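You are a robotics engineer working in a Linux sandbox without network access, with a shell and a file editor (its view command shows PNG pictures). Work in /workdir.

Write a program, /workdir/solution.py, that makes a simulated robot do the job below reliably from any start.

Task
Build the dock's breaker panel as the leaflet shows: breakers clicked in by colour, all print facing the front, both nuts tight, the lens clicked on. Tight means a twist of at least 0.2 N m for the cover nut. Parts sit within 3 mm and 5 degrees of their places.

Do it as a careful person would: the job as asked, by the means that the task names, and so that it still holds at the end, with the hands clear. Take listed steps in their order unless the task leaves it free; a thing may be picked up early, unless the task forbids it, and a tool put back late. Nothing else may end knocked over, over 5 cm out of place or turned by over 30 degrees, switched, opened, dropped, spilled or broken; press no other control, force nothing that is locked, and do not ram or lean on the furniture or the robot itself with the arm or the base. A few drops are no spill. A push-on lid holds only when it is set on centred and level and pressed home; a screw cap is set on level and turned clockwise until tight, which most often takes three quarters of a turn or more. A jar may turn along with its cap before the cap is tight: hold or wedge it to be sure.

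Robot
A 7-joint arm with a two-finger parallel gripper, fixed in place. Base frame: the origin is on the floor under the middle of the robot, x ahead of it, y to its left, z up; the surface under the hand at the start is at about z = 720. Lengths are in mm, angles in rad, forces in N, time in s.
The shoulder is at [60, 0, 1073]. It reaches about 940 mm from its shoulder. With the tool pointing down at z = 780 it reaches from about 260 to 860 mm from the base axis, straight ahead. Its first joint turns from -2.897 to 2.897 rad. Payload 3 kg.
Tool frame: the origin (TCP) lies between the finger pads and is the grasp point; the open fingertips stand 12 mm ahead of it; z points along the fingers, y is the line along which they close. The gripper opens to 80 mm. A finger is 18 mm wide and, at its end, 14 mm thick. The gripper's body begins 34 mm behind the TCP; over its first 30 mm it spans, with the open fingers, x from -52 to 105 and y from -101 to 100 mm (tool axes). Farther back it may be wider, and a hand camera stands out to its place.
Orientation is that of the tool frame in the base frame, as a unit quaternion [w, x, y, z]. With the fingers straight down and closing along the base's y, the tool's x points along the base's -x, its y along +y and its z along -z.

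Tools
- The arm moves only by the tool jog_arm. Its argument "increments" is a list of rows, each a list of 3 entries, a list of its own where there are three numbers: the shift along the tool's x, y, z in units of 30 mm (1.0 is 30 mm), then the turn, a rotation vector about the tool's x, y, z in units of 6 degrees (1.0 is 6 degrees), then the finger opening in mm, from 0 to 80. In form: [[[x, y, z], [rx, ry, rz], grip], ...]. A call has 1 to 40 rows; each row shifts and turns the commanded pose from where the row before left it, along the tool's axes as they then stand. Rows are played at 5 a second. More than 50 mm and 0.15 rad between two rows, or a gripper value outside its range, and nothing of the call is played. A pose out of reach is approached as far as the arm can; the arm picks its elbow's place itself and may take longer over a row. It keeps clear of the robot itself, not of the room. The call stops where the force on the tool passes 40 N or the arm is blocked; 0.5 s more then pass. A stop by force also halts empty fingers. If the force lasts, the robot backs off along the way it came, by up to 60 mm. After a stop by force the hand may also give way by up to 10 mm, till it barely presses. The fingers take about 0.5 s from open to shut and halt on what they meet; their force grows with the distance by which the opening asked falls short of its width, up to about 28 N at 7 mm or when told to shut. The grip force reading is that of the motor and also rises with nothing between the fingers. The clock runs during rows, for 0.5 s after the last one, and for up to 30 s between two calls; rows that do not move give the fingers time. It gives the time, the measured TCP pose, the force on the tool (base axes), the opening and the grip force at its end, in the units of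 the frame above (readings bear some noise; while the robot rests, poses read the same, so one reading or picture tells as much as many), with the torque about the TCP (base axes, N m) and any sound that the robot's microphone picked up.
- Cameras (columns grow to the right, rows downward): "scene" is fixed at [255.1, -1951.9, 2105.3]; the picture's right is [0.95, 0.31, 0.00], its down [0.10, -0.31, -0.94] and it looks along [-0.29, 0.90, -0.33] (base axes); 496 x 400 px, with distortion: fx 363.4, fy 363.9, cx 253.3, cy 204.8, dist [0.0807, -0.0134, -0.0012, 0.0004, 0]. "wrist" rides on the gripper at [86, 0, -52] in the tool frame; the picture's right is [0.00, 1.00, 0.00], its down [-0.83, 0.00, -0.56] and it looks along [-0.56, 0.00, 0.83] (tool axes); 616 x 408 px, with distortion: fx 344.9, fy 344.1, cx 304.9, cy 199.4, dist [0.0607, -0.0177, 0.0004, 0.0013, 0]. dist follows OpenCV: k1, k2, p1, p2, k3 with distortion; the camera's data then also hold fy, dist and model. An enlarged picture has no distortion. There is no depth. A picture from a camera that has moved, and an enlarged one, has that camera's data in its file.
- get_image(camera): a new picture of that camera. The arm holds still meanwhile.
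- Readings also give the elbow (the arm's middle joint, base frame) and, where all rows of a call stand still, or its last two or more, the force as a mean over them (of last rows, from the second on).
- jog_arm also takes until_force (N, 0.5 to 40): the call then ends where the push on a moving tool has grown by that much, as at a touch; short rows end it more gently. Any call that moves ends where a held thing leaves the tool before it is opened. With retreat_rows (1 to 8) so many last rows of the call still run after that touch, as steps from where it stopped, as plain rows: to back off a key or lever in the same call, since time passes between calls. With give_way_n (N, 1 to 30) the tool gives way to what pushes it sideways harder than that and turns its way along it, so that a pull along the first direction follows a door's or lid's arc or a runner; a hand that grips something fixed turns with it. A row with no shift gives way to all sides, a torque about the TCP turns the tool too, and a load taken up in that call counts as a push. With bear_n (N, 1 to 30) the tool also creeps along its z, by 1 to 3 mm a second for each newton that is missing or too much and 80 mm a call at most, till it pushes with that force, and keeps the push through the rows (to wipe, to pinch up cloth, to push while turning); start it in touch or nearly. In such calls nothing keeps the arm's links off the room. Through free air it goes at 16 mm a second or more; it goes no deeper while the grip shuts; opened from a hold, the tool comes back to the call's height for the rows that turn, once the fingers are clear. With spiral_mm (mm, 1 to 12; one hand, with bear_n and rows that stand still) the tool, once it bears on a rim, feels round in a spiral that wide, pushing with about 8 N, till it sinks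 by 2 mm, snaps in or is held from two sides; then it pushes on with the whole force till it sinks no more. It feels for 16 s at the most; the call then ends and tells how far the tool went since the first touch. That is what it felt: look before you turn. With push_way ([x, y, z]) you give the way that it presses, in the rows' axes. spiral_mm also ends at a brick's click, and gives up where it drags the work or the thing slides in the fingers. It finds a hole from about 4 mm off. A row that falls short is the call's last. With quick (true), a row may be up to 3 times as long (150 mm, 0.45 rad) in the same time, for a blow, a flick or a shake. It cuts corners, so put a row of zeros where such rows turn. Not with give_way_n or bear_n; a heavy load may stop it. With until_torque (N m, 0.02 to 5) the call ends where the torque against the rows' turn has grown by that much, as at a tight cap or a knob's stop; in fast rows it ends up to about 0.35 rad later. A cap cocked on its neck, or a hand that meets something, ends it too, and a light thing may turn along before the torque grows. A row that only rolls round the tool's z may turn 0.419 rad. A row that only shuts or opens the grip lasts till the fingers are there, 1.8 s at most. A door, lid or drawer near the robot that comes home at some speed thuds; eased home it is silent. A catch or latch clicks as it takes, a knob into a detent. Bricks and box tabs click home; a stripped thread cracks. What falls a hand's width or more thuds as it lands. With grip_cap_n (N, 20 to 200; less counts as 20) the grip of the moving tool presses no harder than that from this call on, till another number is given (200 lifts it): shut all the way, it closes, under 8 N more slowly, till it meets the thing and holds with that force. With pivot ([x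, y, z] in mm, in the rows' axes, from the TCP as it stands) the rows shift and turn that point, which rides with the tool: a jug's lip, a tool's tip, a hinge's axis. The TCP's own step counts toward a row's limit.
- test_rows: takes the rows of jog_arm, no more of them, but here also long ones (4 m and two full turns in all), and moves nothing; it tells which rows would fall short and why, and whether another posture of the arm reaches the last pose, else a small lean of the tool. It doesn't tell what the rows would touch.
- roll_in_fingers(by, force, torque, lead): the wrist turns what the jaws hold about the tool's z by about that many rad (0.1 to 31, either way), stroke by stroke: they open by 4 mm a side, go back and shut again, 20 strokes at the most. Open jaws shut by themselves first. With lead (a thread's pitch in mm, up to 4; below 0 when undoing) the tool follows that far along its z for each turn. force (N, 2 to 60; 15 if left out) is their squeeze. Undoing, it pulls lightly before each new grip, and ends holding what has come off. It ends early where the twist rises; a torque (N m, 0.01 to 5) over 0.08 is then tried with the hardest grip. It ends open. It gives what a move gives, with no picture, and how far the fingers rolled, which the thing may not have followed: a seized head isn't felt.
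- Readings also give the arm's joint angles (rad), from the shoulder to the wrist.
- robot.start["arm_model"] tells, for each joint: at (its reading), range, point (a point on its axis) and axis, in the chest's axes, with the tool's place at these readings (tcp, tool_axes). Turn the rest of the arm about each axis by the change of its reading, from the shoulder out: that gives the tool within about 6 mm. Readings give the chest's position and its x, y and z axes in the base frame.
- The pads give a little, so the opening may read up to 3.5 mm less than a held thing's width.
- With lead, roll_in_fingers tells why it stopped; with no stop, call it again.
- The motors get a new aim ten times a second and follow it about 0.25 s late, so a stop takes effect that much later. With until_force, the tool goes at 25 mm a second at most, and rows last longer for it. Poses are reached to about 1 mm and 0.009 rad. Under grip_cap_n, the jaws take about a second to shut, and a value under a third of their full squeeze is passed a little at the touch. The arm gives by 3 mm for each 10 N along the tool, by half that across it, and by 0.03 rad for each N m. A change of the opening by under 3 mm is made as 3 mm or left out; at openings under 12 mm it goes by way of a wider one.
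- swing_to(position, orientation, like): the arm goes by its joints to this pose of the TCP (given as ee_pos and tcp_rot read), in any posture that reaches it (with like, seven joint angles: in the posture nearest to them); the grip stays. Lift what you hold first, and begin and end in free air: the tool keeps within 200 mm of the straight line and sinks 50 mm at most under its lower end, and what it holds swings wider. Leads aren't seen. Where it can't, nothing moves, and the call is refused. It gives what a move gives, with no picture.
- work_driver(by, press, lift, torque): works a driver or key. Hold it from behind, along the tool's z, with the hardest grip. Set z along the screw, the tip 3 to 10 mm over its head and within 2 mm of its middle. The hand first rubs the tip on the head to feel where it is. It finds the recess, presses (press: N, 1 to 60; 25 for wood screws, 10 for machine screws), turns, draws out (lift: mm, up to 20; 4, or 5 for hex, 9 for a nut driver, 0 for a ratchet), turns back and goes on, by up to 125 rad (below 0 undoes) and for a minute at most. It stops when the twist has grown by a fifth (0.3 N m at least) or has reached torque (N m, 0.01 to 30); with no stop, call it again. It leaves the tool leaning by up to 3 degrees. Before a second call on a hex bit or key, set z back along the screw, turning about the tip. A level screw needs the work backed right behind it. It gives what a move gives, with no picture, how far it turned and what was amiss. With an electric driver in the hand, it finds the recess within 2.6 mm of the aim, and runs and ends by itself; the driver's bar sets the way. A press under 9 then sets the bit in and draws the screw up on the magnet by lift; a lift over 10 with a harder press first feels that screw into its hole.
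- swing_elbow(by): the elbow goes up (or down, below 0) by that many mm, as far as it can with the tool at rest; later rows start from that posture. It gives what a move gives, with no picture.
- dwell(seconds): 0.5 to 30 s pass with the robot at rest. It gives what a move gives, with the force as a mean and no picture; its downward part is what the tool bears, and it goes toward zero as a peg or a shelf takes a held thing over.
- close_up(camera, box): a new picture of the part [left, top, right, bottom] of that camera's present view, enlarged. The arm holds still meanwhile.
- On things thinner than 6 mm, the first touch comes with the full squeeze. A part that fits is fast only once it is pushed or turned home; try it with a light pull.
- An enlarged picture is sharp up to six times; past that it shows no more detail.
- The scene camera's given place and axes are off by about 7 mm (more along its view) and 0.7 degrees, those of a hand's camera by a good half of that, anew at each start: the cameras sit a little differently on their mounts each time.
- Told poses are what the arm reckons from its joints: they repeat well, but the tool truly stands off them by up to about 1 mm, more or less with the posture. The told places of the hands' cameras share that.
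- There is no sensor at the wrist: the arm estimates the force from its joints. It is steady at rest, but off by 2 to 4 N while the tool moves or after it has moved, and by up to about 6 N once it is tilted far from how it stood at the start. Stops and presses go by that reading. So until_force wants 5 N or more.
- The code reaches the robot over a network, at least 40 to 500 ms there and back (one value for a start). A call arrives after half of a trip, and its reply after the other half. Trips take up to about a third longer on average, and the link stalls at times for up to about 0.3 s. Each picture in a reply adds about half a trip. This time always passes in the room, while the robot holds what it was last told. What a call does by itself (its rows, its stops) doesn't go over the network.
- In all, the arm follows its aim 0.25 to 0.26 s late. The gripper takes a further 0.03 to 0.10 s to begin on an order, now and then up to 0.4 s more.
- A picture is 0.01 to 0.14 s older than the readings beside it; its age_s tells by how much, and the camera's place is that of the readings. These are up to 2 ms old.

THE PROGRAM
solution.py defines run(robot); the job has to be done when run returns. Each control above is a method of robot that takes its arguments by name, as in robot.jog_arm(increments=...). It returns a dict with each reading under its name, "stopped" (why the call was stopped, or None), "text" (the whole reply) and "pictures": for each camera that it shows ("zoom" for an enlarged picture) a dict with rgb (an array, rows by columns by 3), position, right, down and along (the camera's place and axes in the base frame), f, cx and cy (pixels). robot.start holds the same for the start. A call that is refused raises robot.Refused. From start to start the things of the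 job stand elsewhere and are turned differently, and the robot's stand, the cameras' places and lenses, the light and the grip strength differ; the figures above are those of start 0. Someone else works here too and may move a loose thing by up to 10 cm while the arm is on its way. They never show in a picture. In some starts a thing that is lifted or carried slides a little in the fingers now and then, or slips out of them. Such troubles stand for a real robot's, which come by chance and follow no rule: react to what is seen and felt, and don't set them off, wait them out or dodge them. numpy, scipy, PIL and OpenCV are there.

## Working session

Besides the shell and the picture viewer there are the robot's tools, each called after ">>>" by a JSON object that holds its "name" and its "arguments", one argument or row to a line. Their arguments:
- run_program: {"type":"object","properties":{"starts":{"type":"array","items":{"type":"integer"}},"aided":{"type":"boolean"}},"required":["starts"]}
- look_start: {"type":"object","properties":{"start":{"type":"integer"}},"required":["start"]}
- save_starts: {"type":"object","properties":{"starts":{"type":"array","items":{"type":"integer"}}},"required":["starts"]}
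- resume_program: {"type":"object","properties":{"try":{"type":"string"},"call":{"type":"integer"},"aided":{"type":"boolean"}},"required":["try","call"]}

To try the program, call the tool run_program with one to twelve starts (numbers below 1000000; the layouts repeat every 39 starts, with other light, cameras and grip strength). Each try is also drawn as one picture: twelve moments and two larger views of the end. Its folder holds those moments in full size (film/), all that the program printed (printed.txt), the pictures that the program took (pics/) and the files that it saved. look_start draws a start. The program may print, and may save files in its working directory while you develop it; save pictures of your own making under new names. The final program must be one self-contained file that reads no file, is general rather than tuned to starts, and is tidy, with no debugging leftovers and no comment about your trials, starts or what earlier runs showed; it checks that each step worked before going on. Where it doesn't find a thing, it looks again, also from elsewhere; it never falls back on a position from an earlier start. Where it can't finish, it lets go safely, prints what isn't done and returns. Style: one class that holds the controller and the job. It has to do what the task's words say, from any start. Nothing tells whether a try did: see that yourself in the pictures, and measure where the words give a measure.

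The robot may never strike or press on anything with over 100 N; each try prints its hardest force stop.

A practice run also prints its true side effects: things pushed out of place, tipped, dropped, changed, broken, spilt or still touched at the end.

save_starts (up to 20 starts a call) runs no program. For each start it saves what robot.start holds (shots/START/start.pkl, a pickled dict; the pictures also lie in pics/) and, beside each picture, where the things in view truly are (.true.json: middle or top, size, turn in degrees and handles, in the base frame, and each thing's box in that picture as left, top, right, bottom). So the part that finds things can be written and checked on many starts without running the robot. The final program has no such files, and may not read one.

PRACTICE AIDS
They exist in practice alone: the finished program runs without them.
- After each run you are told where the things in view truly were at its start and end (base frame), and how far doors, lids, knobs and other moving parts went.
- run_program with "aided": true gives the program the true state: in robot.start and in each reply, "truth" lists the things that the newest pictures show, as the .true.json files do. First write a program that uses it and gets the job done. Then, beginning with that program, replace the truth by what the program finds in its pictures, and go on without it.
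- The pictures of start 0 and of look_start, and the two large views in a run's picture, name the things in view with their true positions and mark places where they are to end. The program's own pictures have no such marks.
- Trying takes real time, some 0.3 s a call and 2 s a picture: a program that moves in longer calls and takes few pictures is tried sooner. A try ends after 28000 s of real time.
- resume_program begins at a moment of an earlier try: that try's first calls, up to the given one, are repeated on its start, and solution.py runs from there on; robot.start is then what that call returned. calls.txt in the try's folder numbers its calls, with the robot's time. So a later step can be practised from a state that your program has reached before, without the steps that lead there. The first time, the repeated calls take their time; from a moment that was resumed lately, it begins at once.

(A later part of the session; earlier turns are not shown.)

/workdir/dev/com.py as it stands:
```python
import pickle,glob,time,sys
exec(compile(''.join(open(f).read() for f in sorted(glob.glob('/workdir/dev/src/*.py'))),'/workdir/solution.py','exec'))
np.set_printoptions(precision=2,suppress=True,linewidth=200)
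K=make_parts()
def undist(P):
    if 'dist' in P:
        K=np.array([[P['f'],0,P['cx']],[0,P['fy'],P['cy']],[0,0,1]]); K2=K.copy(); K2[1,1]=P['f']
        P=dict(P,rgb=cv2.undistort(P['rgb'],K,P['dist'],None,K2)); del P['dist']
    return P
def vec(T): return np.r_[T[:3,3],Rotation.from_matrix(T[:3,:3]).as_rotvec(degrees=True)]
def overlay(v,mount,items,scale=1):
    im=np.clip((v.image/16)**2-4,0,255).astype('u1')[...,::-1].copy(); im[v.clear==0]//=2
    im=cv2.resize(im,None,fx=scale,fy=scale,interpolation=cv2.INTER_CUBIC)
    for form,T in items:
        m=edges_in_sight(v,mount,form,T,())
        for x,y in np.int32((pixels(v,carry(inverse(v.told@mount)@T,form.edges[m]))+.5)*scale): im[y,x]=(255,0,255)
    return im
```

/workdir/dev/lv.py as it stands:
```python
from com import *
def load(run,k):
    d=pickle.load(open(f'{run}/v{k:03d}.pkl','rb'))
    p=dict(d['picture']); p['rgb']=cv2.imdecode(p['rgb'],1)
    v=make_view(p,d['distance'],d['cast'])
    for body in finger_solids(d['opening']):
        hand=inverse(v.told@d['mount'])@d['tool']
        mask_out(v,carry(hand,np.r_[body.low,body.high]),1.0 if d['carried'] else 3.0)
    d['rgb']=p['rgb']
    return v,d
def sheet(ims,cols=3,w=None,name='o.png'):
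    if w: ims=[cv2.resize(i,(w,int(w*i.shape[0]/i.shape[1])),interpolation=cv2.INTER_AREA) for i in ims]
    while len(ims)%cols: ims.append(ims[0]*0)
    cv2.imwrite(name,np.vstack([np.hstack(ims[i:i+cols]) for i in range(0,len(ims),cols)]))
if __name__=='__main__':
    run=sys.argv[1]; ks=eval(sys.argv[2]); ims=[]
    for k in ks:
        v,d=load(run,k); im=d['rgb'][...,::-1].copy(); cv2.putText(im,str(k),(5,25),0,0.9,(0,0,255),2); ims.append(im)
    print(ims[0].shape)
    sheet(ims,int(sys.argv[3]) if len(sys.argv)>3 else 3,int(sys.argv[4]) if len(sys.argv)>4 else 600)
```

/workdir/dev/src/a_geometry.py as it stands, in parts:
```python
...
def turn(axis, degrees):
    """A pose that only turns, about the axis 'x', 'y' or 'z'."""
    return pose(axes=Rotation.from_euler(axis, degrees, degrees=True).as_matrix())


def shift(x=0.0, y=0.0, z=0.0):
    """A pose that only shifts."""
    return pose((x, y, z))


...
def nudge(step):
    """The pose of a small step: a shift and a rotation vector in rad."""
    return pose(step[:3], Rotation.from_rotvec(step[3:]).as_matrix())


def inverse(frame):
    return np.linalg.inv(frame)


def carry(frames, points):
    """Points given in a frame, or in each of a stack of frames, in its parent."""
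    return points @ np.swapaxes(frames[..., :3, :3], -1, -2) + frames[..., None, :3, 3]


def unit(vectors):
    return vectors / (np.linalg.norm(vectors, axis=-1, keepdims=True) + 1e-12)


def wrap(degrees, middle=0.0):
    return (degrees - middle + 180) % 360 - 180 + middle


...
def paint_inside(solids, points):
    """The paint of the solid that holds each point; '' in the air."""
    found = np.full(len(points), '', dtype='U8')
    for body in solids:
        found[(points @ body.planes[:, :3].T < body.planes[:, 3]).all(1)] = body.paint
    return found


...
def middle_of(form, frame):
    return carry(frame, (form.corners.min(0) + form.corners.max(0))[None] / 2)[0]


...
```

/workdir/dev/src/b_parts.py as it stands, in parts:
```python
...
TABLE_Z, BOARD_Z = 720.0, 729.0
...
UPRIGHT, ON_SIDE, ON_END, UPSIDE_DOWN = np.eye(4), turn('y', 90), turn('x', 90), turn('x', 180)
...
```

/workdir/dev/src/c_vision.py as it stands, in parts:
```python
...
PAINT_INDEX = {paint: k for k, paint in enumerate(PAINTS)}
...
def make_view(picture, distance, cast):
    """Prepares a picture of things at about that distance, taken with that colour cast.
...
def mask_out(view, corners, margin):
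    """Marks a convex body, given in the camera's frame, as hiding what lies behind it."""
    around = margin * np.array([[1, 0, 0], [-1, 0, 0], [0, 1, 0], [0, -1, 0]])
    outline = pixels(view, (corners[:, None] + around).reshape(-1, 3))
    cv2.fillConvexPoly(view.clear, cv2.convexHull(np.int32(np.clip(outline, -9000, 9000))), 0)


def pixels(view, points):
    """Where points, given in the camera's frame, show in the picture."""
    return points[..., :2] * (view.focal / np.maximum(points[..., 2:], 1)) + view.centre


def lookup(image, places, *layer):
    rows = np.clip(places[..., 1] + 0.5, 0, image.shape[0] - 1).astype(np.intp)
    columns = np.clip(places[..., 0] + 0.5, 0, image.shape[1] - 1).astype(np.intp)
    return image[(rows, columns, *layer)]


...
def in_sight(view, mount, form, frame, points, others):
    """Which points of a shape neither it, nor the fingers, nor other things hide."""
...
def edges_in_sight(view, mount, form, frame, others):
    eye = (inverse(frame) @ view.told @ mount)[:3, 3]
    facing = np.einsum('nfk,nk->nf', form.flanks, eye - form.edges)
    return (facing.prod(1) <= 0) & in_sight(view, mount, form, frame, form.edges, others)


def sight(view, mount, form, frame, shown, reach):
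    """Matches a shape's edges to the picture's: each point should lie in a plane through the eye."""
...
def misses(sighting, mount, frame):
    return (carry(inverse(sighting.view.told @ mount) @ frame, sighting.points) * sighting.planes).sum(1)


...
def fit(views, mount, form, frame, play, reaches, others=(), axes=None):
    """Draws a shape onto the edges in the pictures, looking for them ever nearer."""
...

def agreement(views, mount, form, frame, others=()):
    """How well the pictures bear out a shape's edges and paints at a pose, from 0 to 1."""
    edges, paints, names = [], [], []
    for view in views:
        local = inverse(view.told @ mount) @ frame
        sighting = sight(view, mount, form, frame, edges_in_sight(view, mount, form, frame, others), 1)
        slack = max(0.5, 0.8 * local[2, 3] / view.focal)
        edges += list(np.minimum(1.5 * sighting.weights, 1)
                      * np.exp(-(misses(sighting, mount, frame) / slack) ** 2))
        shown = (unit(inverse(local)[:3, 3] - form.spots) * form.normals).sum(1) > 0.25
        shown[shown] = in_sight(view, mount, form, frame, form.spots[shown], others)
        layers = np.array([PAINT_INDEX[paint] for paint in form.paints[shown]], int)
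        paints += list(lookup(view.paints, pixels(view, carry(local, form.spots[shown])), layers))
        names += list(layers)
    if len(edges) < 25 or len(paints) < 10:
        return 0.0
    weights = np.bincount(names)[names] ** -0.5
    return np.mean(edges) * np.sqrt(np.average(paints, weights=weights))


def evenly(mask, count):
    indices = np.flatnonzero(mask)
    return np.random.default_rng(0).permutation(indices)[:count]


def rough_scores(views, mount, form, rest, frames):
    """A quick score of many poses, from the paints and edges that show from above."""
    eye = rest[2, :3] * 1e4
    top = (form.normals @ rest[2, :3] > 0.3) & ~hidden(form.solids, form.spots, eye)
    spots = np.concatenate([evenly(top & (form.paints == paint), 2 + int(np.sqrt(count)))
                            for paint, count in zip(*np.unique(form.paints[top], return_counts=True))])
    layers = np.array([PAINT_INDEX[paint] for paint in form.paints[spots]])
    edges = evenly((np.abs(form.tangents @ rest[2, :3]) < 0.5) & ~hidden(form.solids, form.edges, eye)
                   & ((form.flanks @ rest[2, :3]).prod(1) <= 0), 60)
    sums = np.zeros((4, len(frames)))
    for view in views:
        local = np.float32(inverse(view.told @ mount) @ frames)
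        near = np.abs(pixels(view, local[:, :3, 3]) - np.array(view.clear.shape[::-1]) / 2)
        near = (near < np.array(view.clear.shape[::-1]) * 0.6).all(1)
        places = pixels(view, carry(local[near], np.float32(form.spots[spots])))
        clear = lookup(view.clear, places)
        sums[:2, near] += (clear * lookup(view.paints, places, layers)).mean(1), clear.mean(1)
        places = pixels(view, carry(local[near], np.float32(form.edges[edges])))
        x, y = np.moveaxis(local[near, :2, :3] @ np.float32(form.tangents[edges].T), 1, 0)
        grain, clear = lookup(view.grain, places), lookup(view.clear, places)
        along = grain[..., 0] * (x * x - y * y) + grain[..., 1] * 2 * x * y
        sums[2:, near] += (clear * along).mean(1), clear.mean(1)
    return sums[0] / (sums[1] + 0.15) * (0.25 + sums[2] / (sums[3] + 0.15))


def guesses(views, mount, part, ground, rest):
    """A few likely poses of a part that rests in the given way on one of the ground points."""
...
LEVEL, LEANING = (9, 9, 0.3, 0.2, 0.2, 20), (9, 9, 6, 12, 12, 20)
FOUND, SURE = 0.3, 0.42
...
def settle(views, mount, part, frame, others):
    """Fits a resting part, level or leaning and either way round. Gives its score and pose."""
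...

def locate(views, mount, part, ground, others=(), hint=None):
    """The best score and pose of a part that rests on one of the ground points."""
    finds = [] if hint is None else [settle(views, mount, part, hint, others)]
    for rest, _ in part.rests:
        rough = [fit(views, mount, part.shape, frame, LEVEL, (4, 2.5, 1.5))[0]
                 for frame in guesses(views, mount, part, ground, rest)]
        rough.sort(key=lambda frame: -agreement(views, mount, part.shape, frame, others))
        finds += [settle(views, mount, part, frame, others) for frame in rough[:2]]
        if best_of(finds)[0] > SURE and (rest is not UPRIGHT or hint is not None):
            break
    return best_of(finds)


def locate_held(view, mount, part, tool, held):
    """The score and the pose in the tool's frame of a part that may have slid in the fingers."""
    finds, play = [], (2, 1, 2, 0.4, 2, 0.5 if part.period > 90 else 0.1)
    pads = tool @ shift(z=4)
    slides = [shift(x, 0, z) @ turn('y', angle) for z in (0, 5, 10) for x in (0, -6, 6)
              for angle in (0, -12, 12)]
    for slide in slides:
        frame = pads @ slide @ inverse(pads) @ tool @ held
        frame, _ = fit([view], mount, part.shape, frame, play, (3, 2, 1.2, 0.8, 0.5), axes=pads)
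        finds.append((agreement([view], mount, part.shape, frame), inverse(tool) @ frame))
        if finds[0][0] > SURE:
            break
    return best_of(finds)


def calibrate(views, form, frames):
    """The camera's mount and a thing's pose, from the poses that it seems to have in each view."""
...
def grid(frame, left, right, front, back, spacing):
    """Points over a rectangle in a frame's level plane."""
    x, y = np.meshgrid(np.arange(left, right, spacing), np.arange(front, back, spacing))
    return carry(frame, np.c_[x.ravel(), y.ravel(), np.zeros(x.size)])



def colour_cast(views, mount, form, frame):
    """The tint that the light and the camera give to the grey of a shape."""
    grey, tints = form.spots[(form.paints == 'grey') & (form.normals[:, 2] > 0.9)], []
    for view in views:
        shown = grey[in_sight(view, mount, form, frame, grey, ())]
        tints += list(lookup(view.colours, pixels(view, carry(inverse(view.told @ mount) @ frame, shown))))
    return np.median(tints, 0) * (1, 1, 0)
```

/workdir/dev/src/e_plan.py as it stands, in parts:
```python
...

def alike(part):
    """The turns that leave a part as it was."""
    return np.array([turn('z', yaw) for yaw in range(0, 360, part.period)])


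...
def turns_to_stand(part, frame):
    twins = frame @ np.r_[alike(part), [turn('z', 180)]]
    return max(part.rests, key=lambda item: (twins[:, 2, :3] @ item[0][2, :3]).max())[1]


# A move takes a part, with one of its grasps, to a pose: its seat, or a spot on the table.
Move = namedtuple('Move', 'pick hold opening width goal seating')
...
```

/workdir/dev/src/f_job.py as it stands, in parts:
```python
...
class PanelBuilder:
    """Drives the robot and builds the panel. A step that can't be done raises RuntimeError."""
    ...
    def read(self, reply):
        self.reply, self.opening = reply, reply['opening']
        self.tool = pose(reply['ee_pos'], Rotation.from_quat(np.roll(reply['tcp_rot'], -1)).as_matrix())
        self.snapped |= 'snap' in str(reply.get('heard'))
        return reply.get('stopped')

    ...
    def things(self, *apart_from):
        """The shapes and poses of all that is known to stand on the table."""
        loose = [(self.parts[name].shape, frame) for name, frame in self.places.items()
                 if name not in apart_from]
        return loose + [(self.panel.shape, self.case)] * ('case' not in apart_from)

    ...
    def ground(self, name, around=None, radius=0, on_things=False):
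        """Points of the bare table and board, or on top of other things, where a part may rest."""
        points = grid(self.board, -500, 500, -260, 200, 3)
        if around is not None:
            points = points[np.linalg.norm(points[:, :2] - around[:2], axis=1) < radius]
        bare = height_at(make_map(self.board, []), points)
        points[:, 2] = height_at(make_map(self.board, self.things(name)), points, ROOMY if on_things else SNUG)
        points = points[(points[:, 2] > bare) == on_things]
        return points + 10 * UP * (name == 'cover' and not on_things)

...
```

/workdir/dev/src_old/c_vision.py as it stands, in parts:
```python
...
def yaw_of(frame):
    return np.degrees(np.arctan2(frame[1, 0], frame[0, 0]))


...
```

View /workdir/dev/o.png

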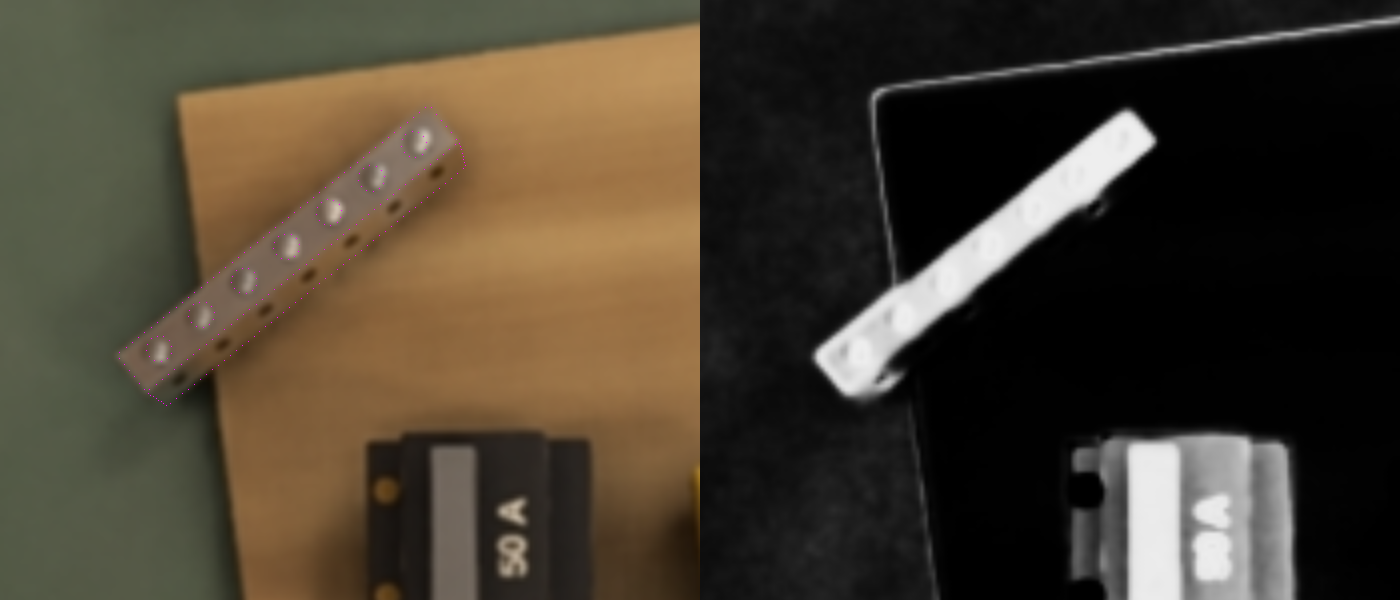

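```bash
cd /workdir/dev; ls -t | head -40; ls -t t_*.py | head -5; for f in $(ls -t t_*.py | grep -v plan| head -2); do echo "## $f"; cat $f; done; cat t_plan.py
```

```text
o.png
t1.py
lv.py
mk.sh
log.py
src
t_plan.py
t_dbg.py
com.py
src_old
t_cam.py
t_leaf2.py
t_leaf.py
exp2.py
exp_base.py
exp1.py
t_cal.py
t_loc.py
t_col.py
kin.py
g5.py
g4.py
g3.pkl
g3.py
g2.pkl
g2.py
g1.pkl
g1.py
vis0.py
geo.py
mp.py
base.py
mont.py
t_plan.py
t_dbg.py
t_cam.py
t_leaf2.py
t_leaf.py
## t_dbg.py
exec(open('com.py').read())
for f in sorted(glob.glob('/tmp/p_*.pkl')):
    d=pickle.load(open(f,'rb')); P,n,F=d['P'],d['n'],d['F']; arm=make_arm(pickle.load(open(f"../shots/{d['s']}/start.pkl",'rb')))
    part=K[n]; things=[(K[m].shape,P[m]) for m in P if m!=n]; chart=make_map(F,things+[(part.shape,P[n])]); g=part.grasps
    h=hand_costs(chart,P[n]@g.poses,g.widths); c=grasp_costs(chart,arm,P[n]@g.poses,g.widths)
    print(f,np.isfinite(h).sum(),np.isfinite(c).sum(),sorted({(w,round(t)) for w,t in zip(g.widths[np.isfinite(c)].tolist(),tilt_of(P[n]@g.poses)[np.isfinite(c)].tolist())}))
    for rests in ([UPRIGHT],[ON_SIDE,ON_SIDE@turn('z',180),ON_END,ON_END@turn('z',180)]):
        mv=set_downs(arm,make_map(F,things),part,rests,g._replace(costs=g.costs+c))
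        print('  ',[(carry(inverse(F),middle_of(part.shape,m.goal)[None])[0,:2].round().tolist(),m.goal[2,:3].round().tolist(),plan(arm,F,things,F,part,m.goal) is not None) for m in mv[:14]])
## t_cam.py
exec(open('com.py').read())
t=time.time(); make_kinds(); print(time.time()-t)
for s in range(0,39,4):
    st=pickle.load(open(f'../shots/{s}/start.pkl','rb')); P=st['pictures']['wrist']
    T=pose(st['ee_pos'],Rotation.from_quat(np.roll(st['tcp_rot'],-1)).as_matrix())
    C=pose(P['position'],Rotation.from_matrix(np.array([P[k] for k in('right','down','along')]).T).as_matrix())
    print(s,vec(inverse(CAMERA)@inverse(T)@C),P['rgb'].shape,P['f'],st['chest position'],st['opening'])
d=pickle.load(open('../runs/014_start28/lens_hover.pkl','rb')); print({k:v for k,v in d.items() if k not in('rgb','truth','T')},d['rgb'].shape)
exec(open('com.py').read())
import json
NM={'panel cover':'cover','lamp lens':'lens','double breaker':'main breaker'}
NOM={'front nut':(280,-68),'back nut':(350,-68),'lens':(210,-68),'neutral bar':(-315,100)}
rng=np.random.default_rng(0)
for s in eval(sys.argv[1]):
    t0=time.time()
    st=pickle.load(open(f'../shots/{s}/start.pkl','rb')); arm=make_arm(st)
    L={(t['name'],tuple(t['centre'])):t for f in glob.glob(f'../shots/{s}/**/*.true.json',recursive=True) for t in (lambda j:j if isinstance(j,list) else j.get('things',j.get('truth')))(json.load(open(f)))}.values()
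    c=[t for t in L if t['name']=='panel cover'][0]; F=shift(*c['centre'][:2],729)@turn('z',c['yaw'])@shift(-280,-60)
    P={}
    for t in L:
        n=NM.get(t['name'],t['name'])
        if n=='cover nut': n='back nut' if 'front nut' in P else 'front nut'
        if n not in K: continue
        R=turn('z',t['yaw'])@turn('y',t['tilt']*rng.choice([-1,1]))
        T=shift(*t['centre'])@R; T=shift(*(t['centre']-middle_of(K[n].shape,T)))@T
        if t['tilt'] in(0,90): T[2,3]+=t['foot_top_z'][0]-carry(T,K[n].shape.corners)[:,2].min()
        P[n]=T
    for n in NOM:
        if n not in P: P[n]=F@shift(*NOM[n])
    P['case']=F; out=[]
    for n in list(K)[1:]:
        for k in range(5):
            things=[(K[m].shape,P[m]) for m in P if m!=n]
            mv=plan(arm,F,things,F,K[n],P[n])
            if mv is None: pickle.dump(dict(P=P,n=n,F=F,s=s),open(f'/tmp/p_{s}_{n[:3]}.pkl','wb')); out.append(n+' FAIL %d r%.0f'%(k,np.hypot(P[n][0,3]-60,P[n][1,3]))); H=make_map(F,[(K[m].shape,P[m]) for m in P]).layers[0]; im=cv2.applyColorMap(np.uint8(np.clip((H-720)*4,0,255)),cv2.COLORMAP_JET); b=np.int32(carry(inverse(F),np.array([[60,0,0],middle_of(K[n].shape,P[n])]))[:,:2]+REACH); cv2.line(im,tuple(b[0]),tuple(b[1]),(255,255,255),1); cv2.imwrite(f'/tmp/f_{s}_{n[:3]}.png',im[720:250:-1,200:620]); P[n]=F@K[n].seat; break
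            a,b=P[n]@mv.pick,mv.goal@mv.hold
            if not mv.seating: out.append(f"{n[:3]}:w{mv.width:.0f} {tilt_of(a):.0f}{'^v'[int(a[2,0]<0)]}>{tilt_of(b):.0f}{'^v'[int(b[2,0]<0)]}")
            elif tilt_of(a)>1 or mv.width>60: out.append(f"{n[:3]}:S w{mv.width:.0f} {tilt_of(a):.0f}")
            P[n]=mv.goal
            if mv.seating: break
    print(s,', '.join(out),round(time.time()-t0,1),flush=True)
```

```bash
cd /workdir/dev; cat t_loc.py; python - <<'EOF'
import pickle
d=pickle.load(open('../runs/008_start1/data.pkl','rb'))
print(type(d), len(d))
x=d[0] if isinstance(d,list) else d
print({k:(type(v).__name__) for k,v in x.items()})
EOF
```

```text
import pickle,glob,time,sys
exec(open('src/a_geometry.py').read()+open('src/b_parts.py').read()+open('src/c_vision.py').read())
np.set_printoptions(precision=2,suppress=True)
K=make_kinds()
def undist(P):
    if 'dist' in P:
        K=np.array([[P['f'],0,P['cx']],[0,P['fy'],P['cy']],[0,0,1]]); K2=K.copy(); K2[1,1]=P['f']
        P=dict(P,rgb=cv2.undistort(P['rgb'],K,P['dist'],None,K2)); del P['dist']
    return P
NM={'panel cover':'cover','cover nut':'nut','lamp lens':'lens'}
for f in sorted(glob.glob('../runs/00[78]_*/data.pkl'))[int(sys.argv[1]):int(sys.argv[2])]:
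    t0=time.time(); d=pickle.load(open(f,'rb')); cast=(.07,-.09,0); I=np.eye(4)
    V=[make_view(undist(P),80,330,cast) for P in d['views']]
    s,T=locate(V[:1],I,K['case'],grid(shift(z=729),100,1000,-600,900,5)); print(f,'find',round(s,2),None if T is None else (inverse(d['F'])@T)[:3,3],round(time.time()-t0,1))
    r=[locate([v],I,K['case'],grid(d['F'],-60,60,-90,-20,4)) for v in V[1:5]]
    F,mount=calibrate(V[1:5],K['case'].shape,[x[1] for x in r])
    print('  cal',np.array([x[0] for x in r]),(inverse(d['F'])@F)[:3,3],round(yaw_of(inverse(d['F'])@F),2),mount[:3,3],np.array([agreement([v],mount,K['case'].shape,F) for v in V[1:]]),round(time.time()-t0,1))
    G=grid(F,-440,440,-230,210,3); L=carry(inverse(F),G); G[:,2]=np.where((L[:,0]>-390)&(L[:,0]<410)&(L[:,1]>-112)&(L[:,1]<172),729,720)
    oth=[(K['case'].shape,F)]; free=~((abs(L[:,0])<130)&(abs(L[:,1])<85)); out=[]
    for n in ['cover','red breaker','blue breaker','green breaker','yellow breaker','double breaker','surge module','lens','nut','nut','ground bar','neutral bar']:
        s,T=locate(V[5:],mount,K[n],G[free]+(n=='cover')*10*UP,oth,K[n].rests[:2 if 'r' in n[-1] or 'mod' in n else 1])
        if T is None: out.append(n+' NONE'); continue
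        co=K[n].shape.corners; c=carry(T,(co.min(0)+co.max(0))[None]/2)[0]
        tt=min([t for t in d['truth'] if NM.get(t['name'],t['name'])==n],key=lambda t:np.linalg.norm(c-t['centre']))
        e=np.linalg.norm(c-tt['centre']); tilt=angle_between(T[:3,2],UP); dy=wrap(yaw_of(T)-tt['yaw'])
        if n in('nut','lens') or tt['tilt']: dy=0
        if 'bar' in n: dy=wrap(2*dy)/2
        out.append(f"{n[:3]} {s:.2f}"+(f" !!e{e:.1f} t{tilt:.0f}/{tt['tilt']} y{dy:.0f}" if e>1.6 or abs(tilt-tt['tilt'])>2 or abs(dy)>2 else ''))
        oth.append((K[n].shape,T)); q=carry(inverse(T),G+10*UP); free&=~((q>co.min(0)-(2,2,15))&(q<co.max(0)+(2,2,15))).all(1)
    print('  ',', '.join(out),round(time.time()-t0,1))
<class 'dict'> 3
{'views': 'list', 'truth': 'list', 'F': 'ndarray'}
```

```bash
cd /workdir/dev; python - <<'EOF'
import re
p='src/c_vision.py'; s=open(p).read()
old=s[s.index('def agreement('):s.index('def evenly(')]
new='''def agreement(views, mount, form, frame, others=()):
    """How well the pictures bear out a shape's edges and paints at a pose, from 0 to 1.

    Edges count by the way they run and spots by their paint, so that the small features tell.
    """
    edges, ways, paints, names = [], [], [], []
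    for view in views:
        local = inverse(view.told @ mount) @ frame
        shown = edges_in_sight(view, mount, form, frame, others)
        sighting = sight(view, mount, form, frame, shown, 1)
        slack = max(0.5, 0.8 * local[2, 3] / view.focal)
        edges += list(np.minimum(1.5 * sighting.weights, 1)
                      * np.exp(-(misses(sighting, mount, frame) / slack) ** 2))
        ways += list(np.abs(form.tangents[shown]).argmax(1))
        shown = (unit(inverse(local)[:3, 3] - form.spots) * form.normals).sum(1) > 0.25
        shown[shown] = in_sight(view, mount, form, frame, form.spots[shown], others)
        layers = np.array([PAINT_INDEX[paint] for paint in form.paints[shown]], int)
        paints += list(lookup(view.paints, pixels(view, carry(local, form.spots[shown])), layers))
        names += list(layers)
    if len(edges) < 25 or len(paints) < 10:
        return 0.0
    counts = np.bincount(ways)
    by_way = (np.bincount(ways, edges) + 0.5) / (counts + 2)
    return (np.exp(np.average(np.log(by_way), weights=np.sqrt(counts)))
            * np.sqrt(np.average(paints, weights=np.bincount(names)[names] ** -0.5)))


def without(view, mount, things):
    """A view in which the pixels of known things don't count."""
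    view = view._replace(clear=view.clear.copy())
    for form, frame in things:
        mask_out(view, carry(inverse(view.told @ mount) @ frame, form.corners), 0)
    return view


'''
s=s.replace(old,new)
s=s.replace('''    finds = [] if hint is None else [settle(views, mount, part, hint, others)]
    for rest, _ in part.rests:
        rough = [fit(views, mount, part.shape, frame, LEVEL, (4, 2.5, 1.5))[0]
                 for frame in guesses(views, mount, part, ground, rest)]''','''    finds = [] if hint is None else [settle(views, mount, part, hint, others)]
    on_things = ground[:, 2].min(initial=1e3) > BOARD_Z + 1
    unknown = views if on_things else [without(view, mount, others) for view in views]
    for rest, _ in part.rests:
        rough = [fit(views, mount, part.shape, frame, LEVEL, (4, 2.5, 1.5))[0]
                 for frame in guesses(unknown, mount, part, ground, rest)]''')
s=s.replace("\n\n\n\ndef colour_cast","\n\n\ndef colour_cast")
open(p,'w').write(s)
p='src/f_job.py'; s=open(p).read()
s=s.replace("grid(self.board, -500, 500, -260, 200, 3)","grid(self.board, -500, 500, -260, 182, 3)")
open(p,'w').write(s)
EOF
cat > t_loc.py <<'EOF'
from lv import *
NM={'panel cover':'cover','lamp lens':'lens','double breaker':'main breaker'}
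def builder(board,mount):
    b=PanelBuilder.__new__(PanelBuilder); b.parts=dict(K); b.panel=b.parts.pop('case'); b.board=b.case=board; b.places={}; b.mount=mount; b.carried=None
    return b
if __name__=='__main__':
  for f in sorted(glob.glob('../runs/00[78]_*/data.pkl'))[int(sys.argv[1])::2]:
    t0=time.time(); d=pickle.load(open(f,'rb')); cast=(.07,-.09,0); I=np.eye(4)
    V=[make_view(undist(P),330,cast) for P in d['views']]
    r=[locate([v],I,K['case'],grid(d['F'],-60,60,-90,-20,4)) for v in V[1:5]]
    F,mount=calibrate(V[1:5],K['case'].shape,[x[1] for x in r])
    cast=colour_cast(V[1:2],mount,K['case'].shape,F); V=[make_view(undist(P),330,cast) for P in d['views']]
    b=builder(F,mount); out=[]
    for n in sorted(b.parts, key=lambda name: (name != 'cover', 'bar' in name)):
        s,T=locate(V[5:],mount,K[n],b.ground(n),b.things(n))
        if T is None: out.append(n+' NONE'); continue
        if s>FOUND: b.places[n]=T
        c=middle_of(K[n].shape,T)
        cand=[t for t in d['truth'] if NM.get(t['name'],t['name'])==n or ('nut' in n and 'nut' in t['name'])]
        tt=min(cand,key=lambda t:np.linalg.norm(c-t['centre']))
        e=np.linalg.norm(c-tt['centre']); tilt=np.degrees(np.arccos(T[2,2])); dy=wrap(yaw_of(T)-tt['yaw'])
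        if 'nut' in n or n=='lens' or tt['tilt']: dy=0
        if 'bar' in n: dy=wrap(2*dy)/2
        out.append(f"{n[:3]} {s:.2f}"+(f" !!e{e:.1f} t{tilt:.0f}/{tt['tilt']} y{dy:.0f}" if e>1.6 or abs(tilt-tt['tilt'])>2 or abs(dy)>2 else ''))
    print(f[8:19],', '.join(out),round(time.time()-t0,1),flush=True)
EOF
export OMP_NUM_THREADS=1; python t_loc.py 0 > /tmp/a & python t_loc.py 1 >/tmp/b; wait; cat /tmp/a /tmp/b
cat > t1.py <<'EOF'
from t_loc import *
run='../runs/016_start28'
vs=[load(run,k)[0] for k in range(6,11)]; d=load(run,11)[1]
b=builder(d['board'],d['mount']); b.places=d['places']; n='neutral bar'
print(agreement(vs,b.mount,K[n].shape,b.places[n],b.things(n)))
s,T=locate(vs,b.mount,K[n],b.ground(n),b.things(n)); print(s,vec(inverse(b.board)@T))
EOF
python t1.py
```

```text
007_start3/ cov 0.61, mai 0.47, sur 0.51, red 0.46, yel 0.50, blu 0.52, gre 0.31, fro 0.58, bac 0.60, len 0.49 !!e4.0 t180/0 y0, gro 0.47, neu 0.43 !!e0.8 t180/0 y0 23.3
008_start12 cov 0.43 !!e1.9 t0/0 y1, mai 0.30 !!e2.0 t0/0 y1, sur 0.37 !!e3.1 t90/90 y0, red 0.32 !!e3.8 t0/0 y1, yel 0.27, blu 0.31 !!e2.7 t90/90 y0, gre 0.27 !!e1.3 t4/0 y0, fro 0.40 !!e2.6 t0/0 y0, bac 0.35, len 0.49 !!e5.4 t176/0 y0, gro 0.33 !!e324.1 t169/0 y89, neu 0.33 !!e7.2 t172/0 y2 32.3
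008_start16 cov 0.41, mai 0.30 !!e6.0 t0/0 y1, sur 0.25 !!e11.4 t90/97 y0, red 0.34 !!e4.8 t0/0 y1, yel 0.21 !!e3.5 t90/90 y0, blu 0.24 !!e2.4 t0/0 y2, gre 0.22 !!e2.4 t4/0 y-1, fro 0.37 !!e5.5 t0/0 y0, bac 0.41 !!e6.6 t0/0 y0, len 0.35 !!e3.4 t180/0 y0, gro 0.32 !!e373.8 t172/0 y53, neu 0.30 !!e450.7 t90/0 y-23 32.4
008_start29 cov 0.46, mai 0.37 !!e2.5 t0/0 y1, sur 0.30 !!e2.0 t90/90 y0, red 0.41 !!e2.5 t90/90 y0, yel 0.30, blu 0.38 !!e2.2 t90/90 y0, gre 0.28, fro 0.49, bac 0.43, len 0.55 !!e2.8 t180/0 y0, gro 0.41 !!e409.0 t164/0 y-41, neu 0.41 !!e411.6 t178/0 y-48 33.6
008_start34 cov 0.45 !!e1.7 t1/0 y1, mai 0.32 !!e2.3 t0/0 y1, sur 0.26 !!e2.8 t90/90 y0, red 0.40 !!e4.7 t0/0 y1, yel 0.24 !!e2.8 t90/90 y0, blu 0.37 !!e4.5 t90/90 y0, gre 0.22 !!e3.1 t90/90 y0, fro 0.47 !!e5.3 t0/0 y0, bac 0.42 !!e5.0 t0/0 y0, len 0.37 !!e5.4 t179/0 y0, gro 0.37 !!e360.5 t168/0 y-28, neu 0.47 !!e367.0 t180/0 y5 32.8
008_start1/ cov 0.57, mai 0.40, sur 0.38, red 0.51, yel 0.38, blu 0.50, gre 0.30, fro 0.60, bac 0.52, len 0.56 !!e4.3 t176/0 y0, gro 0.47, neu 0.43 !!e1.2 t180/0 y0 27.7
008_start15 cov 0.63, mai 0.57 !!e1.8 t0/0 y-0, sur 0.53, red 0.51, yel 0.42, blu 0.55 !!e1.6 t90/90 y0, gre 0.33, fro 0.66 !!e2.1 t0/0 y0, bac 0.64 !!e2.0 t0/0 y0, len 0.47 !!e2.4 t180/0 y0, gro 0.52, neu 0.43 !!e385.6 t180/0 y-13 26.8
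008_start22 cov 0.64, mai 0.56, sur 0.44 !!e1.7 t80/74 y0, red 0.53, yel 0.45, blu 0.59, gre 0.43, fro 0.66, bac 0.57, len 0.48 !!e2.7 t180/0 y0, gro 0.54 !!e1.7 t1/0 y-0, neu 0.41 !!e8.2 t166/0 y0 24.6
008_start32 cov 0.56, mai 0.45, sur 0.51, red 0.55, yel 0.38, blu 0.56, gre 0.34, fro 0.57 !!e2.0 t0/0 y0, bac 0.52, len 0.43 !!e2.6 t180/0 y0, gro 0.47, neu 0.43 !!e2.0 t0/0 y0 25.8
008_start38 cov 0.58, mai 0.44, sur 0.52, red 0.58, yel 0.36, blu 0.50, gre 0.38, fro 0.58, bac 0.55, len 0.52 !!e3.0 t180/0 y0, gro 0.48, neu 0.44 25.1
0.23768216298387265
0.4493874272166125 [ 14.5  -99.55   0.73  -0.76  -0.27 179.87]
```

```bash
cd /workdir/dev; cat > t1.py <<'EOF'
from t_loc import *
run='../runs/016_start28'
vs=[load(run,k)[0] for k in range(6,11)]; d=load(run,11)[1]
b=builder(d['board'],d['mount']); b.places=d['places']
def parts_(views,mount,form,frame,others):
    edges, ways, ws,paints,names,ori = [], [], [],[],[],[]
    for view in views:
        local = inverse(view.told @ mount) @ frame
        shown = edges_in_sight(view, mount, form, frame, others)
        sighting = sight(view, mount, form, frame, shown, 1)
        slack = max(0.5, 0.8 * local[2, 3] / view.focal)
        edges += list(np.minimum(1.5 * sighting.weights, 1)* np.exp(-(misses(sighting, mount, frame) / slack) ** 2))
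        ways += list(np.abs(form.tangents[shown]).argmax(1))
        ws+=list(1-(form.tangents[shown]*unit(inverse(local)[:3,3]-form.edges[shown])).sum(1)**2)
        P=pixels(view,carry(local,form.edges[shown])); x,y=unit(pixels(view,carry(local,form.edges[shown]+.1*form.tangents[shown]))-P).T
        g=lookup(view.grain,P); ori+=list((g[:,0]*(x*x-y*y)+g[:,1]*2*x*y))
        shown = (unit(inverse(local)[:3, 3] - form.spots) * form.normals).sum(1) > 0.25
        shown[shown] = in_sight(view, mount, form, frame, form.spots[shown], others)
        layers = np.array([PAINT_INDEX[paint] for paint in form.paints[shown]], int)
        paints += list(lookup(view.paints, pixels(view, carry(local, form.spots[shown])), layers)); names += list(layers)
    edges,ways,ws,ori=map(np.array,(edges,ways,ws,ori))
    return 'mean %.2f'%edges.mean(),np.bincount(ways,edges)/np.bincount(ways),np.bincount(ways,ws).round(),'ori',np.bincount(ways,ori)/np.bincount(ways),'paint %.2f'%np.average(paints, weights=np.bincount(names)[names] ** -0.5)
it=list(b.places.items())+[('neutral bar',b.board@shift(14.5,-99.55,.73)@nudge(np.radians([0,0,0,-.76,-.27,179.87]))),('neutral bar',b.board@shift(-362.94,122.08,.38)@turn('z',-148.92))]
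for n,T in it: print(n,'%.2f'%agreement(vs,b.mount,K[n].shape,T,b.things(n)),*parts_(vs,b.mount,K[n].shape,T,b.things(n)))
n,T=it[-2]
sheet([overlay(v,b.mount,[(K[n].shape,T)],2) for v in vs[:4]],2,900)
EOF
python t1.py
```

```text
cover 0.67 mean 0.80 [0.86 0.73 0.4 ] [685. 352.   9.] ori [0.75 0.76 0.48] paint 0.84
main breaker 0.61 mean 0.69 [0.7  0.66 0.71] [534. 338.  26.] ori [0.58 0.62 0.42] paint 0.79
surge module 0.55 mean 0.65 [0.76 0.59 0.62] [319. 531.  13.] ori [0.64 0.67 0.25] paint 0.71
red breaker 0.57 mean 0.69 [0.73 0.64 0.75] [249. 475.  22.] ori [0.6  0.64 0.34] paint 0.68
yellow breaker 0.56 mean 0.67 [0.77 0.63 0.65] [357. 738.  32.] ori [0.65 0.68 0.24] paint 0.70
blue breaker 0.59 mean 0.71 [0.73 0.68 0.76] [294. 560.  19.] ori [0.61 0.66 0.34] paint 0.68
green breaker 0.56 mean 0.66 [0.76 0.59 0.71] [391. 728.  29.] ori [0.55 0.63 0.35] paint 0.71
front nut 0.66 mean 0.82 [0.86 0.79 0.77] [62. 58.  5.] ori [0.71 0.64 0.56] paint 0.70
back nut 0.65 mean 0.82 [0.9  0.78 0.7 ] [60. 60.  3.] ori [0.69 0.66 0.53] paint 0.70
lens 0.53 mean 0.60 [0.66 0.46 0.66] [64. 36.  2.] ori [0.69 0.55 0.75] paint 0.87
ground bar 0.56 mean 0.65 [0.62 0.79 0.58] [418. 139.  16.] ori [0.63 0.44 0.32] paint 0.73
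neutral bar 0.24 mean 0.49 [0.57 0.03 0.19] [240.  20.   7.] ori [ 0.57 -0.42 -0.28] paint 0.71
neutral bar 0.45 mean 0.58 [0.65 0.37 0.49] [462. 167.  12.] ori [ 0.46 -0.01  0.25] paint 0.74
neutral bar 0.39 mean 0.64 [0.71 0.53 0.39] [537. 139.  18.] ori [0.45 0.2  0.16] paint 0.45
```

View /workdir/dev/o.png

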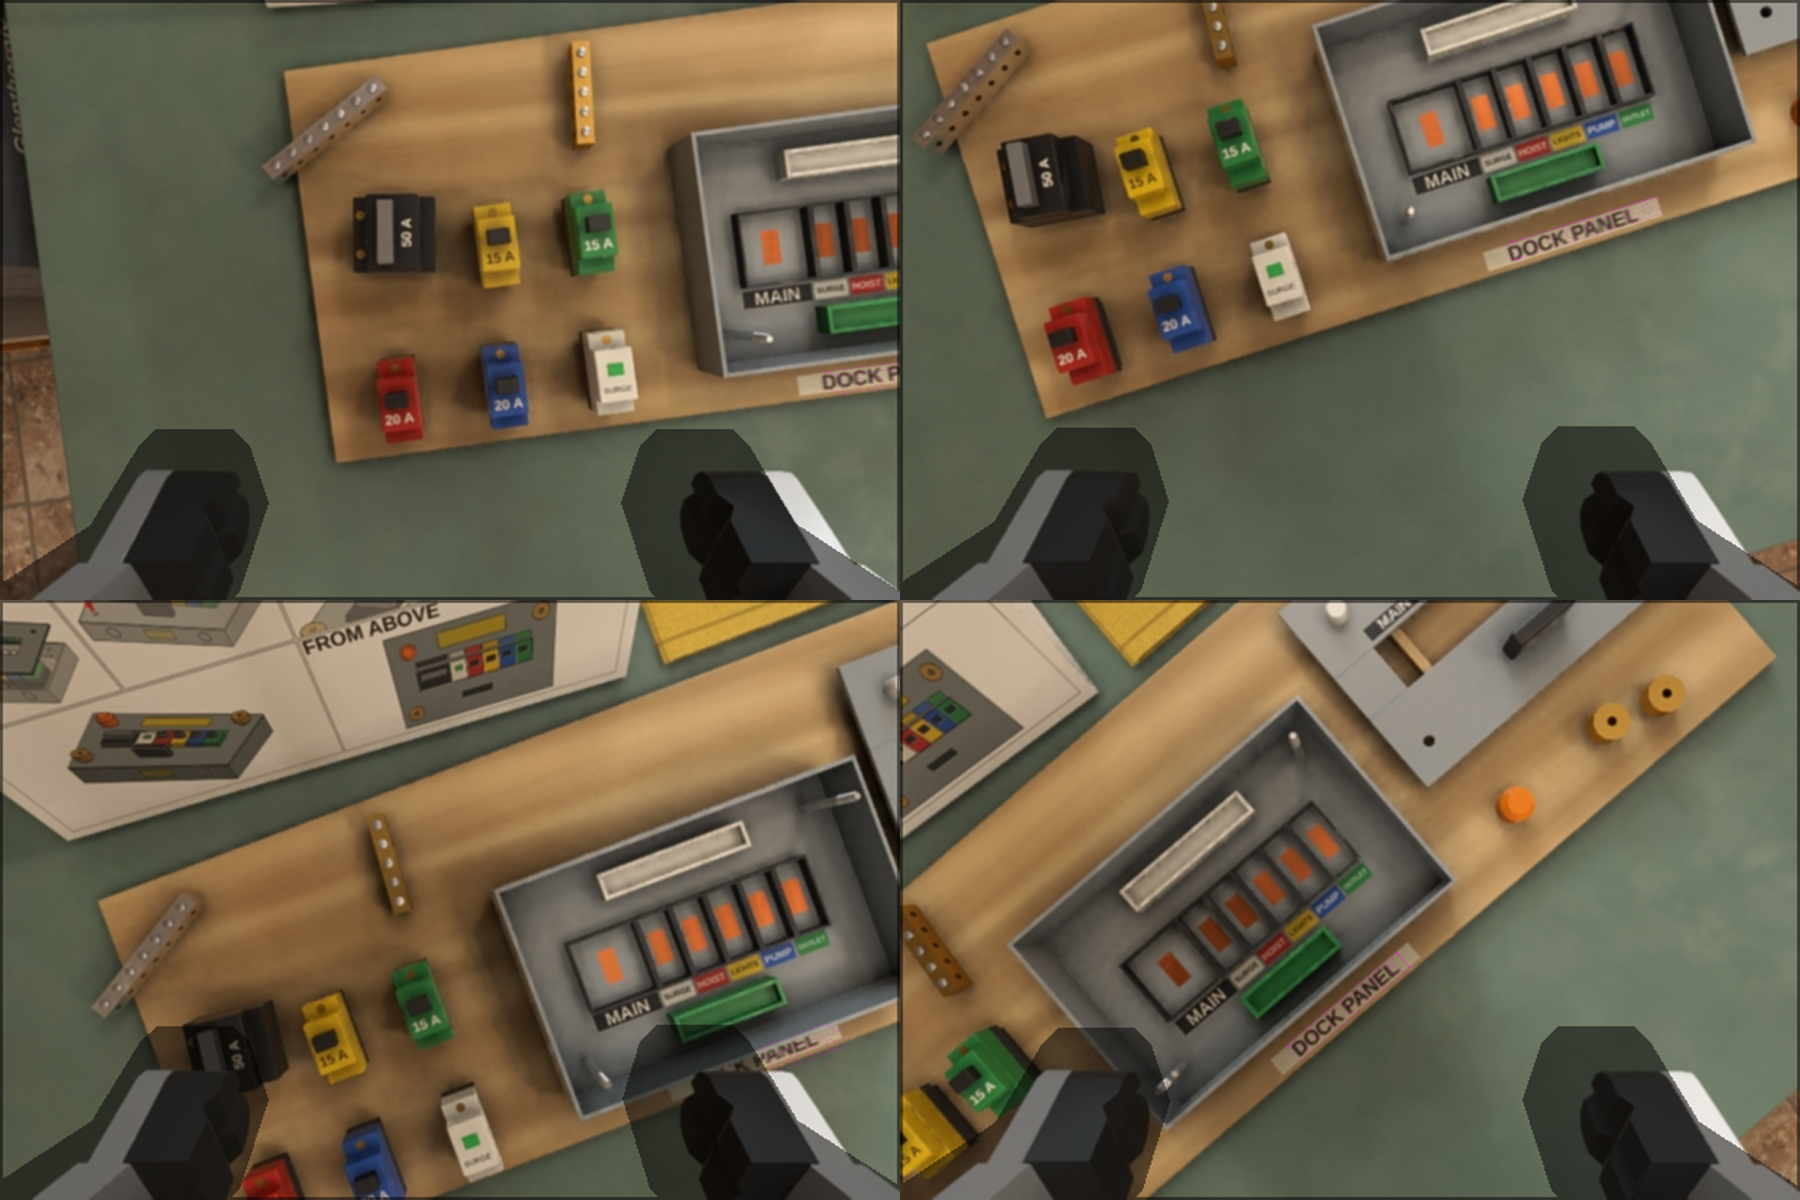

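```bash
cd /workdir/dev; python - <<'EOF'
p='src/c_vision.py'; s=open(p).read()
old=s[s.index('def agreement('):s.index('def without(')]
new='''def runs_along(view, places, x, y):
    """How well the picture's edges at some places run along the unit vectors (x, y), from -1 to 1."""
    grain = lookup(view.grain, places)
    return grain[..., 0] * (x * x - y * y) + grain[..., 1] * 2 * x * y


def edge_matches(view, mount, form, frame, others):
    """For each edge point in sight: the axis that it runs along, its weight, and how well it is matched."""
    local, shown = inverse(view.told @ mount) @ frame, edges_in_sight(view, mount, form, frame, others)
    points, tangents = form.edges[shown], form.tangents[shown]
    sighting, places = sight(view, mount, form, frame, shown, 1), pixels(view, carry(local, points))
    along = unit(pixels(view, carry(local, points + 0.1 * tangents)) - places)
    slack = max(0.5, 0.8 * local[2, 3] / view.focal)
    match = (np.minimum(1.5 * sighting.weights, 1) * np.exp(-(misses(sighting, mount, frame) / slack) ** 2)
             * np.clip(runs_along(view, places, *along.T) + 0.6, 0, 1))
    end_on = (tangents * unit(inverse(local)[:3, 3] - points)).sum(1)
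    return np.abs(tangents).argmax(1), 1 - end_on ** 2, match


def paint_matches(view, mount, form, frame, others):
    """For each spot in sight: its paint, its weight, and how well it is matched."""
    local = inverse(view.told @ mount) @ frame
    shown = (unit(inverse(local)[:3, 3] - form.spots) * form.normals).sum(1) > 0.25
    shown[shown] = in_sight(view, mount, form, frame, form.spots[shown], others)
    layers = np.array([PAINT_INDEX[paint] for paint in form.paints[shown]], int)
    return (layers, 0.2 + np.maximum(form.normals[shown] @ frame[2, :3], 0),
            lookup(view.paints, pixels(view, carry(local, form.spots[shown])), layers))


def agreement(views, mount, form, frame, others=()):
    """How well the pictures bear out a shape's edges and paints at a pose, from 0 to 1.

    Both are averaged in groups, so that small features tell beside large ones.
    """
    score = 1.0
    for matches, power in ((edge_matches, 1), (paint_matches, 0.5)):
        groups, weights, values = map(np.concatenate, zip(
            *(matches(view, mount, form, frame, others) for view in views)))
        if len(groups) < 25 * power:
            return 0.0
        sizes = np.bincount(groups, weights)
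        means = (np.bincount(groups, weights * values) + 0.1 * sizes + 0.2) / (1.1 * sizes + 1)
        score *= np.exp(power * np.average(np.log(means), weights=np.sqrt(sizes)))
    return score


'''
s=s.replace(old,new)
s=s.replace('''        x, y = np.moveaxis(local[near, :2, :3] @ np.float32(form.tangents[edges].T), 1, 0)
        grain, clear = lookup(view.grain, places), lookup(view.clear, places)
        along = grain[..., 0] * (x * x - y * y) + grain[..., 1] * 2 * x * y
        sums[2:, near] += (clear * along).mean(1), clear.mean(1)''','''        x, y = np.moveaxis(local[near, :2, :3] @ np.float32(form.tangents[edges].T), 1, 0)
        clear = lookup(view.clear, places)
        sums[2:, near] += (clear * runs_along(view, places, x, y)).mean(1), clear.mean(1)''')
old=s[s.index('def locate('):s.index('def locate_held(')]
new='''def locate(views, mount, part, ground, others=(), hint=None):
    """The best score and pose of a part that rests on one of the ground points, clear of the others."""
    def merit(find):
        middle = middle_of(part.shape, find[1])[None]
        taken = any(paint_inside(form.solids, carry(inverse(frame), middle))[0] for form, frame in others)
        return 0.0 if taken else find[0] * 0.87 ** turns_to_stand(part, find[1])

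    finds = [] if hint is None else [settle(views, mount, part, hint, others)]
    on_things = ground[:, 2].min(initial=1e3) > BOARD_Z + 1
    unknown = views if on_things else [without(view, mount, others) for view in views]
    for rest, _ in part.rests:
        rough = [fit(views, mount, part.shape, frame, LEVEL, (4, 2.5, 1.5))[0]
                 for frame in guesses(unknown, mount, part, ground, rest)]
        rough.sort(key=lambda frame: -agreement(views, mount, part.shape, frame, others))
        finds += [settle(views, mount, part, frame, others) for frame in rough[:2]]
        if max(map(merit, finds), default=0) > SURE and (rest is not UPRIGHT or hint is not None):
            break
    return max(filter(merit, finds), key=merit, default=(0.0, None))


'''
s=s.replace(old,new)
open(p,'w').write(s)

p='src/e_plan.py'; s=open(p).read()
a=s.index('def alike('); b=s.index('# A move takes a part')
moved=s[a:b]; s=s[:a]+s[b:]
open(p,'w').write(s)
p='src/b_parts.py'; s=open(p).read()
s=s.rstrip('\n')+'\n\n\n'+moved.rstrip('\n')+'\n\n'
open(p,'w').write(s)
EOF
cat > t1.py <<'EOF'
from t_loc import *
run='../runs/016_start28'
vs=[load(run,k)[0] for k in range(6,11)]; d=load(run,11)[1]
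b=builder(d['board'],d['mount']); b.places=d['places']
it=list(b.places.items())+[('neutral bar',b.board@shift(14.5,-99.55,.73)@nudge(np.radians([0,0,0,-.76,-.27,179.87]))),('neutral bar',b.board@shift(-362.94,122.08,.38)@turn('z',-148.92))]
for n,T in it:
    t=time.time(); s,F=locate(vs,b.mount,K[n],b.ground(n),b.things(n)); print(n,'%.2f'%agreement(vs,b.mount,K[n].shape,T,b.things(n)),'%.2f'%s,vec(inverse(b.board)@F),round(time.time()-t,1))
EOF
python t1.py
```

```text
cover 0.73 0.73 [280.1   60.41   9.54   0.1    0.09   0.08] 1.2
main breaker 0.65 0.65 [-324.27   40.96   -0.45    0.24    0.14   82.96] 1.8
surge module 0.59 0.59 [-195.1   -68.59   -0.47   -0.56    0.17    0.05] 1.8
red breaker 0.59 0.59 [-335.54  -68.27   -0.73    0.02    0.7    -0.4 ] 1.4
yellow breaker 0.60 0.60 [-257.87   24.73    0.25   -0.14   -0.34    0.09] 2.0
blue breaker 0.61 0.61 [-265.15  -68.34   -0.36   -0.17   -0.14    0.04] 1.9
green breaker 0.60 0.61 [-195.52   24.98   -0.26    0.17    0.75    0.14] 2.0
front nut 0.60 0.59 [320.97 -77.61  -0.18   0.18  -0.   107.45] 0.9
back nut 0.58 0.57 [279.93 -67.77  -0.17  -0.01   0.22 110.16] 0.9
lens 0.55 0.55 [194.8  -68.8    0.67   0.02   0.08  76.19] 0.9
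ground bar 0.62 0.62 [-183.98  122.06    0.59   -0.13   -0.21   85.68] 1.9
neutral bar 0.32 0.43 [   1.52  -99.55    0.49    0.32    0.14 -179.96] 1.8
neutral bar 0.43 0.43 [   1.52  -99.55    0.49    0.32    0.14 -179.96] 1.9
neutral bar 0.50 0.43 [   1.52  -99.55    0.49    0.32    0.14 -179.96] 1.9
```

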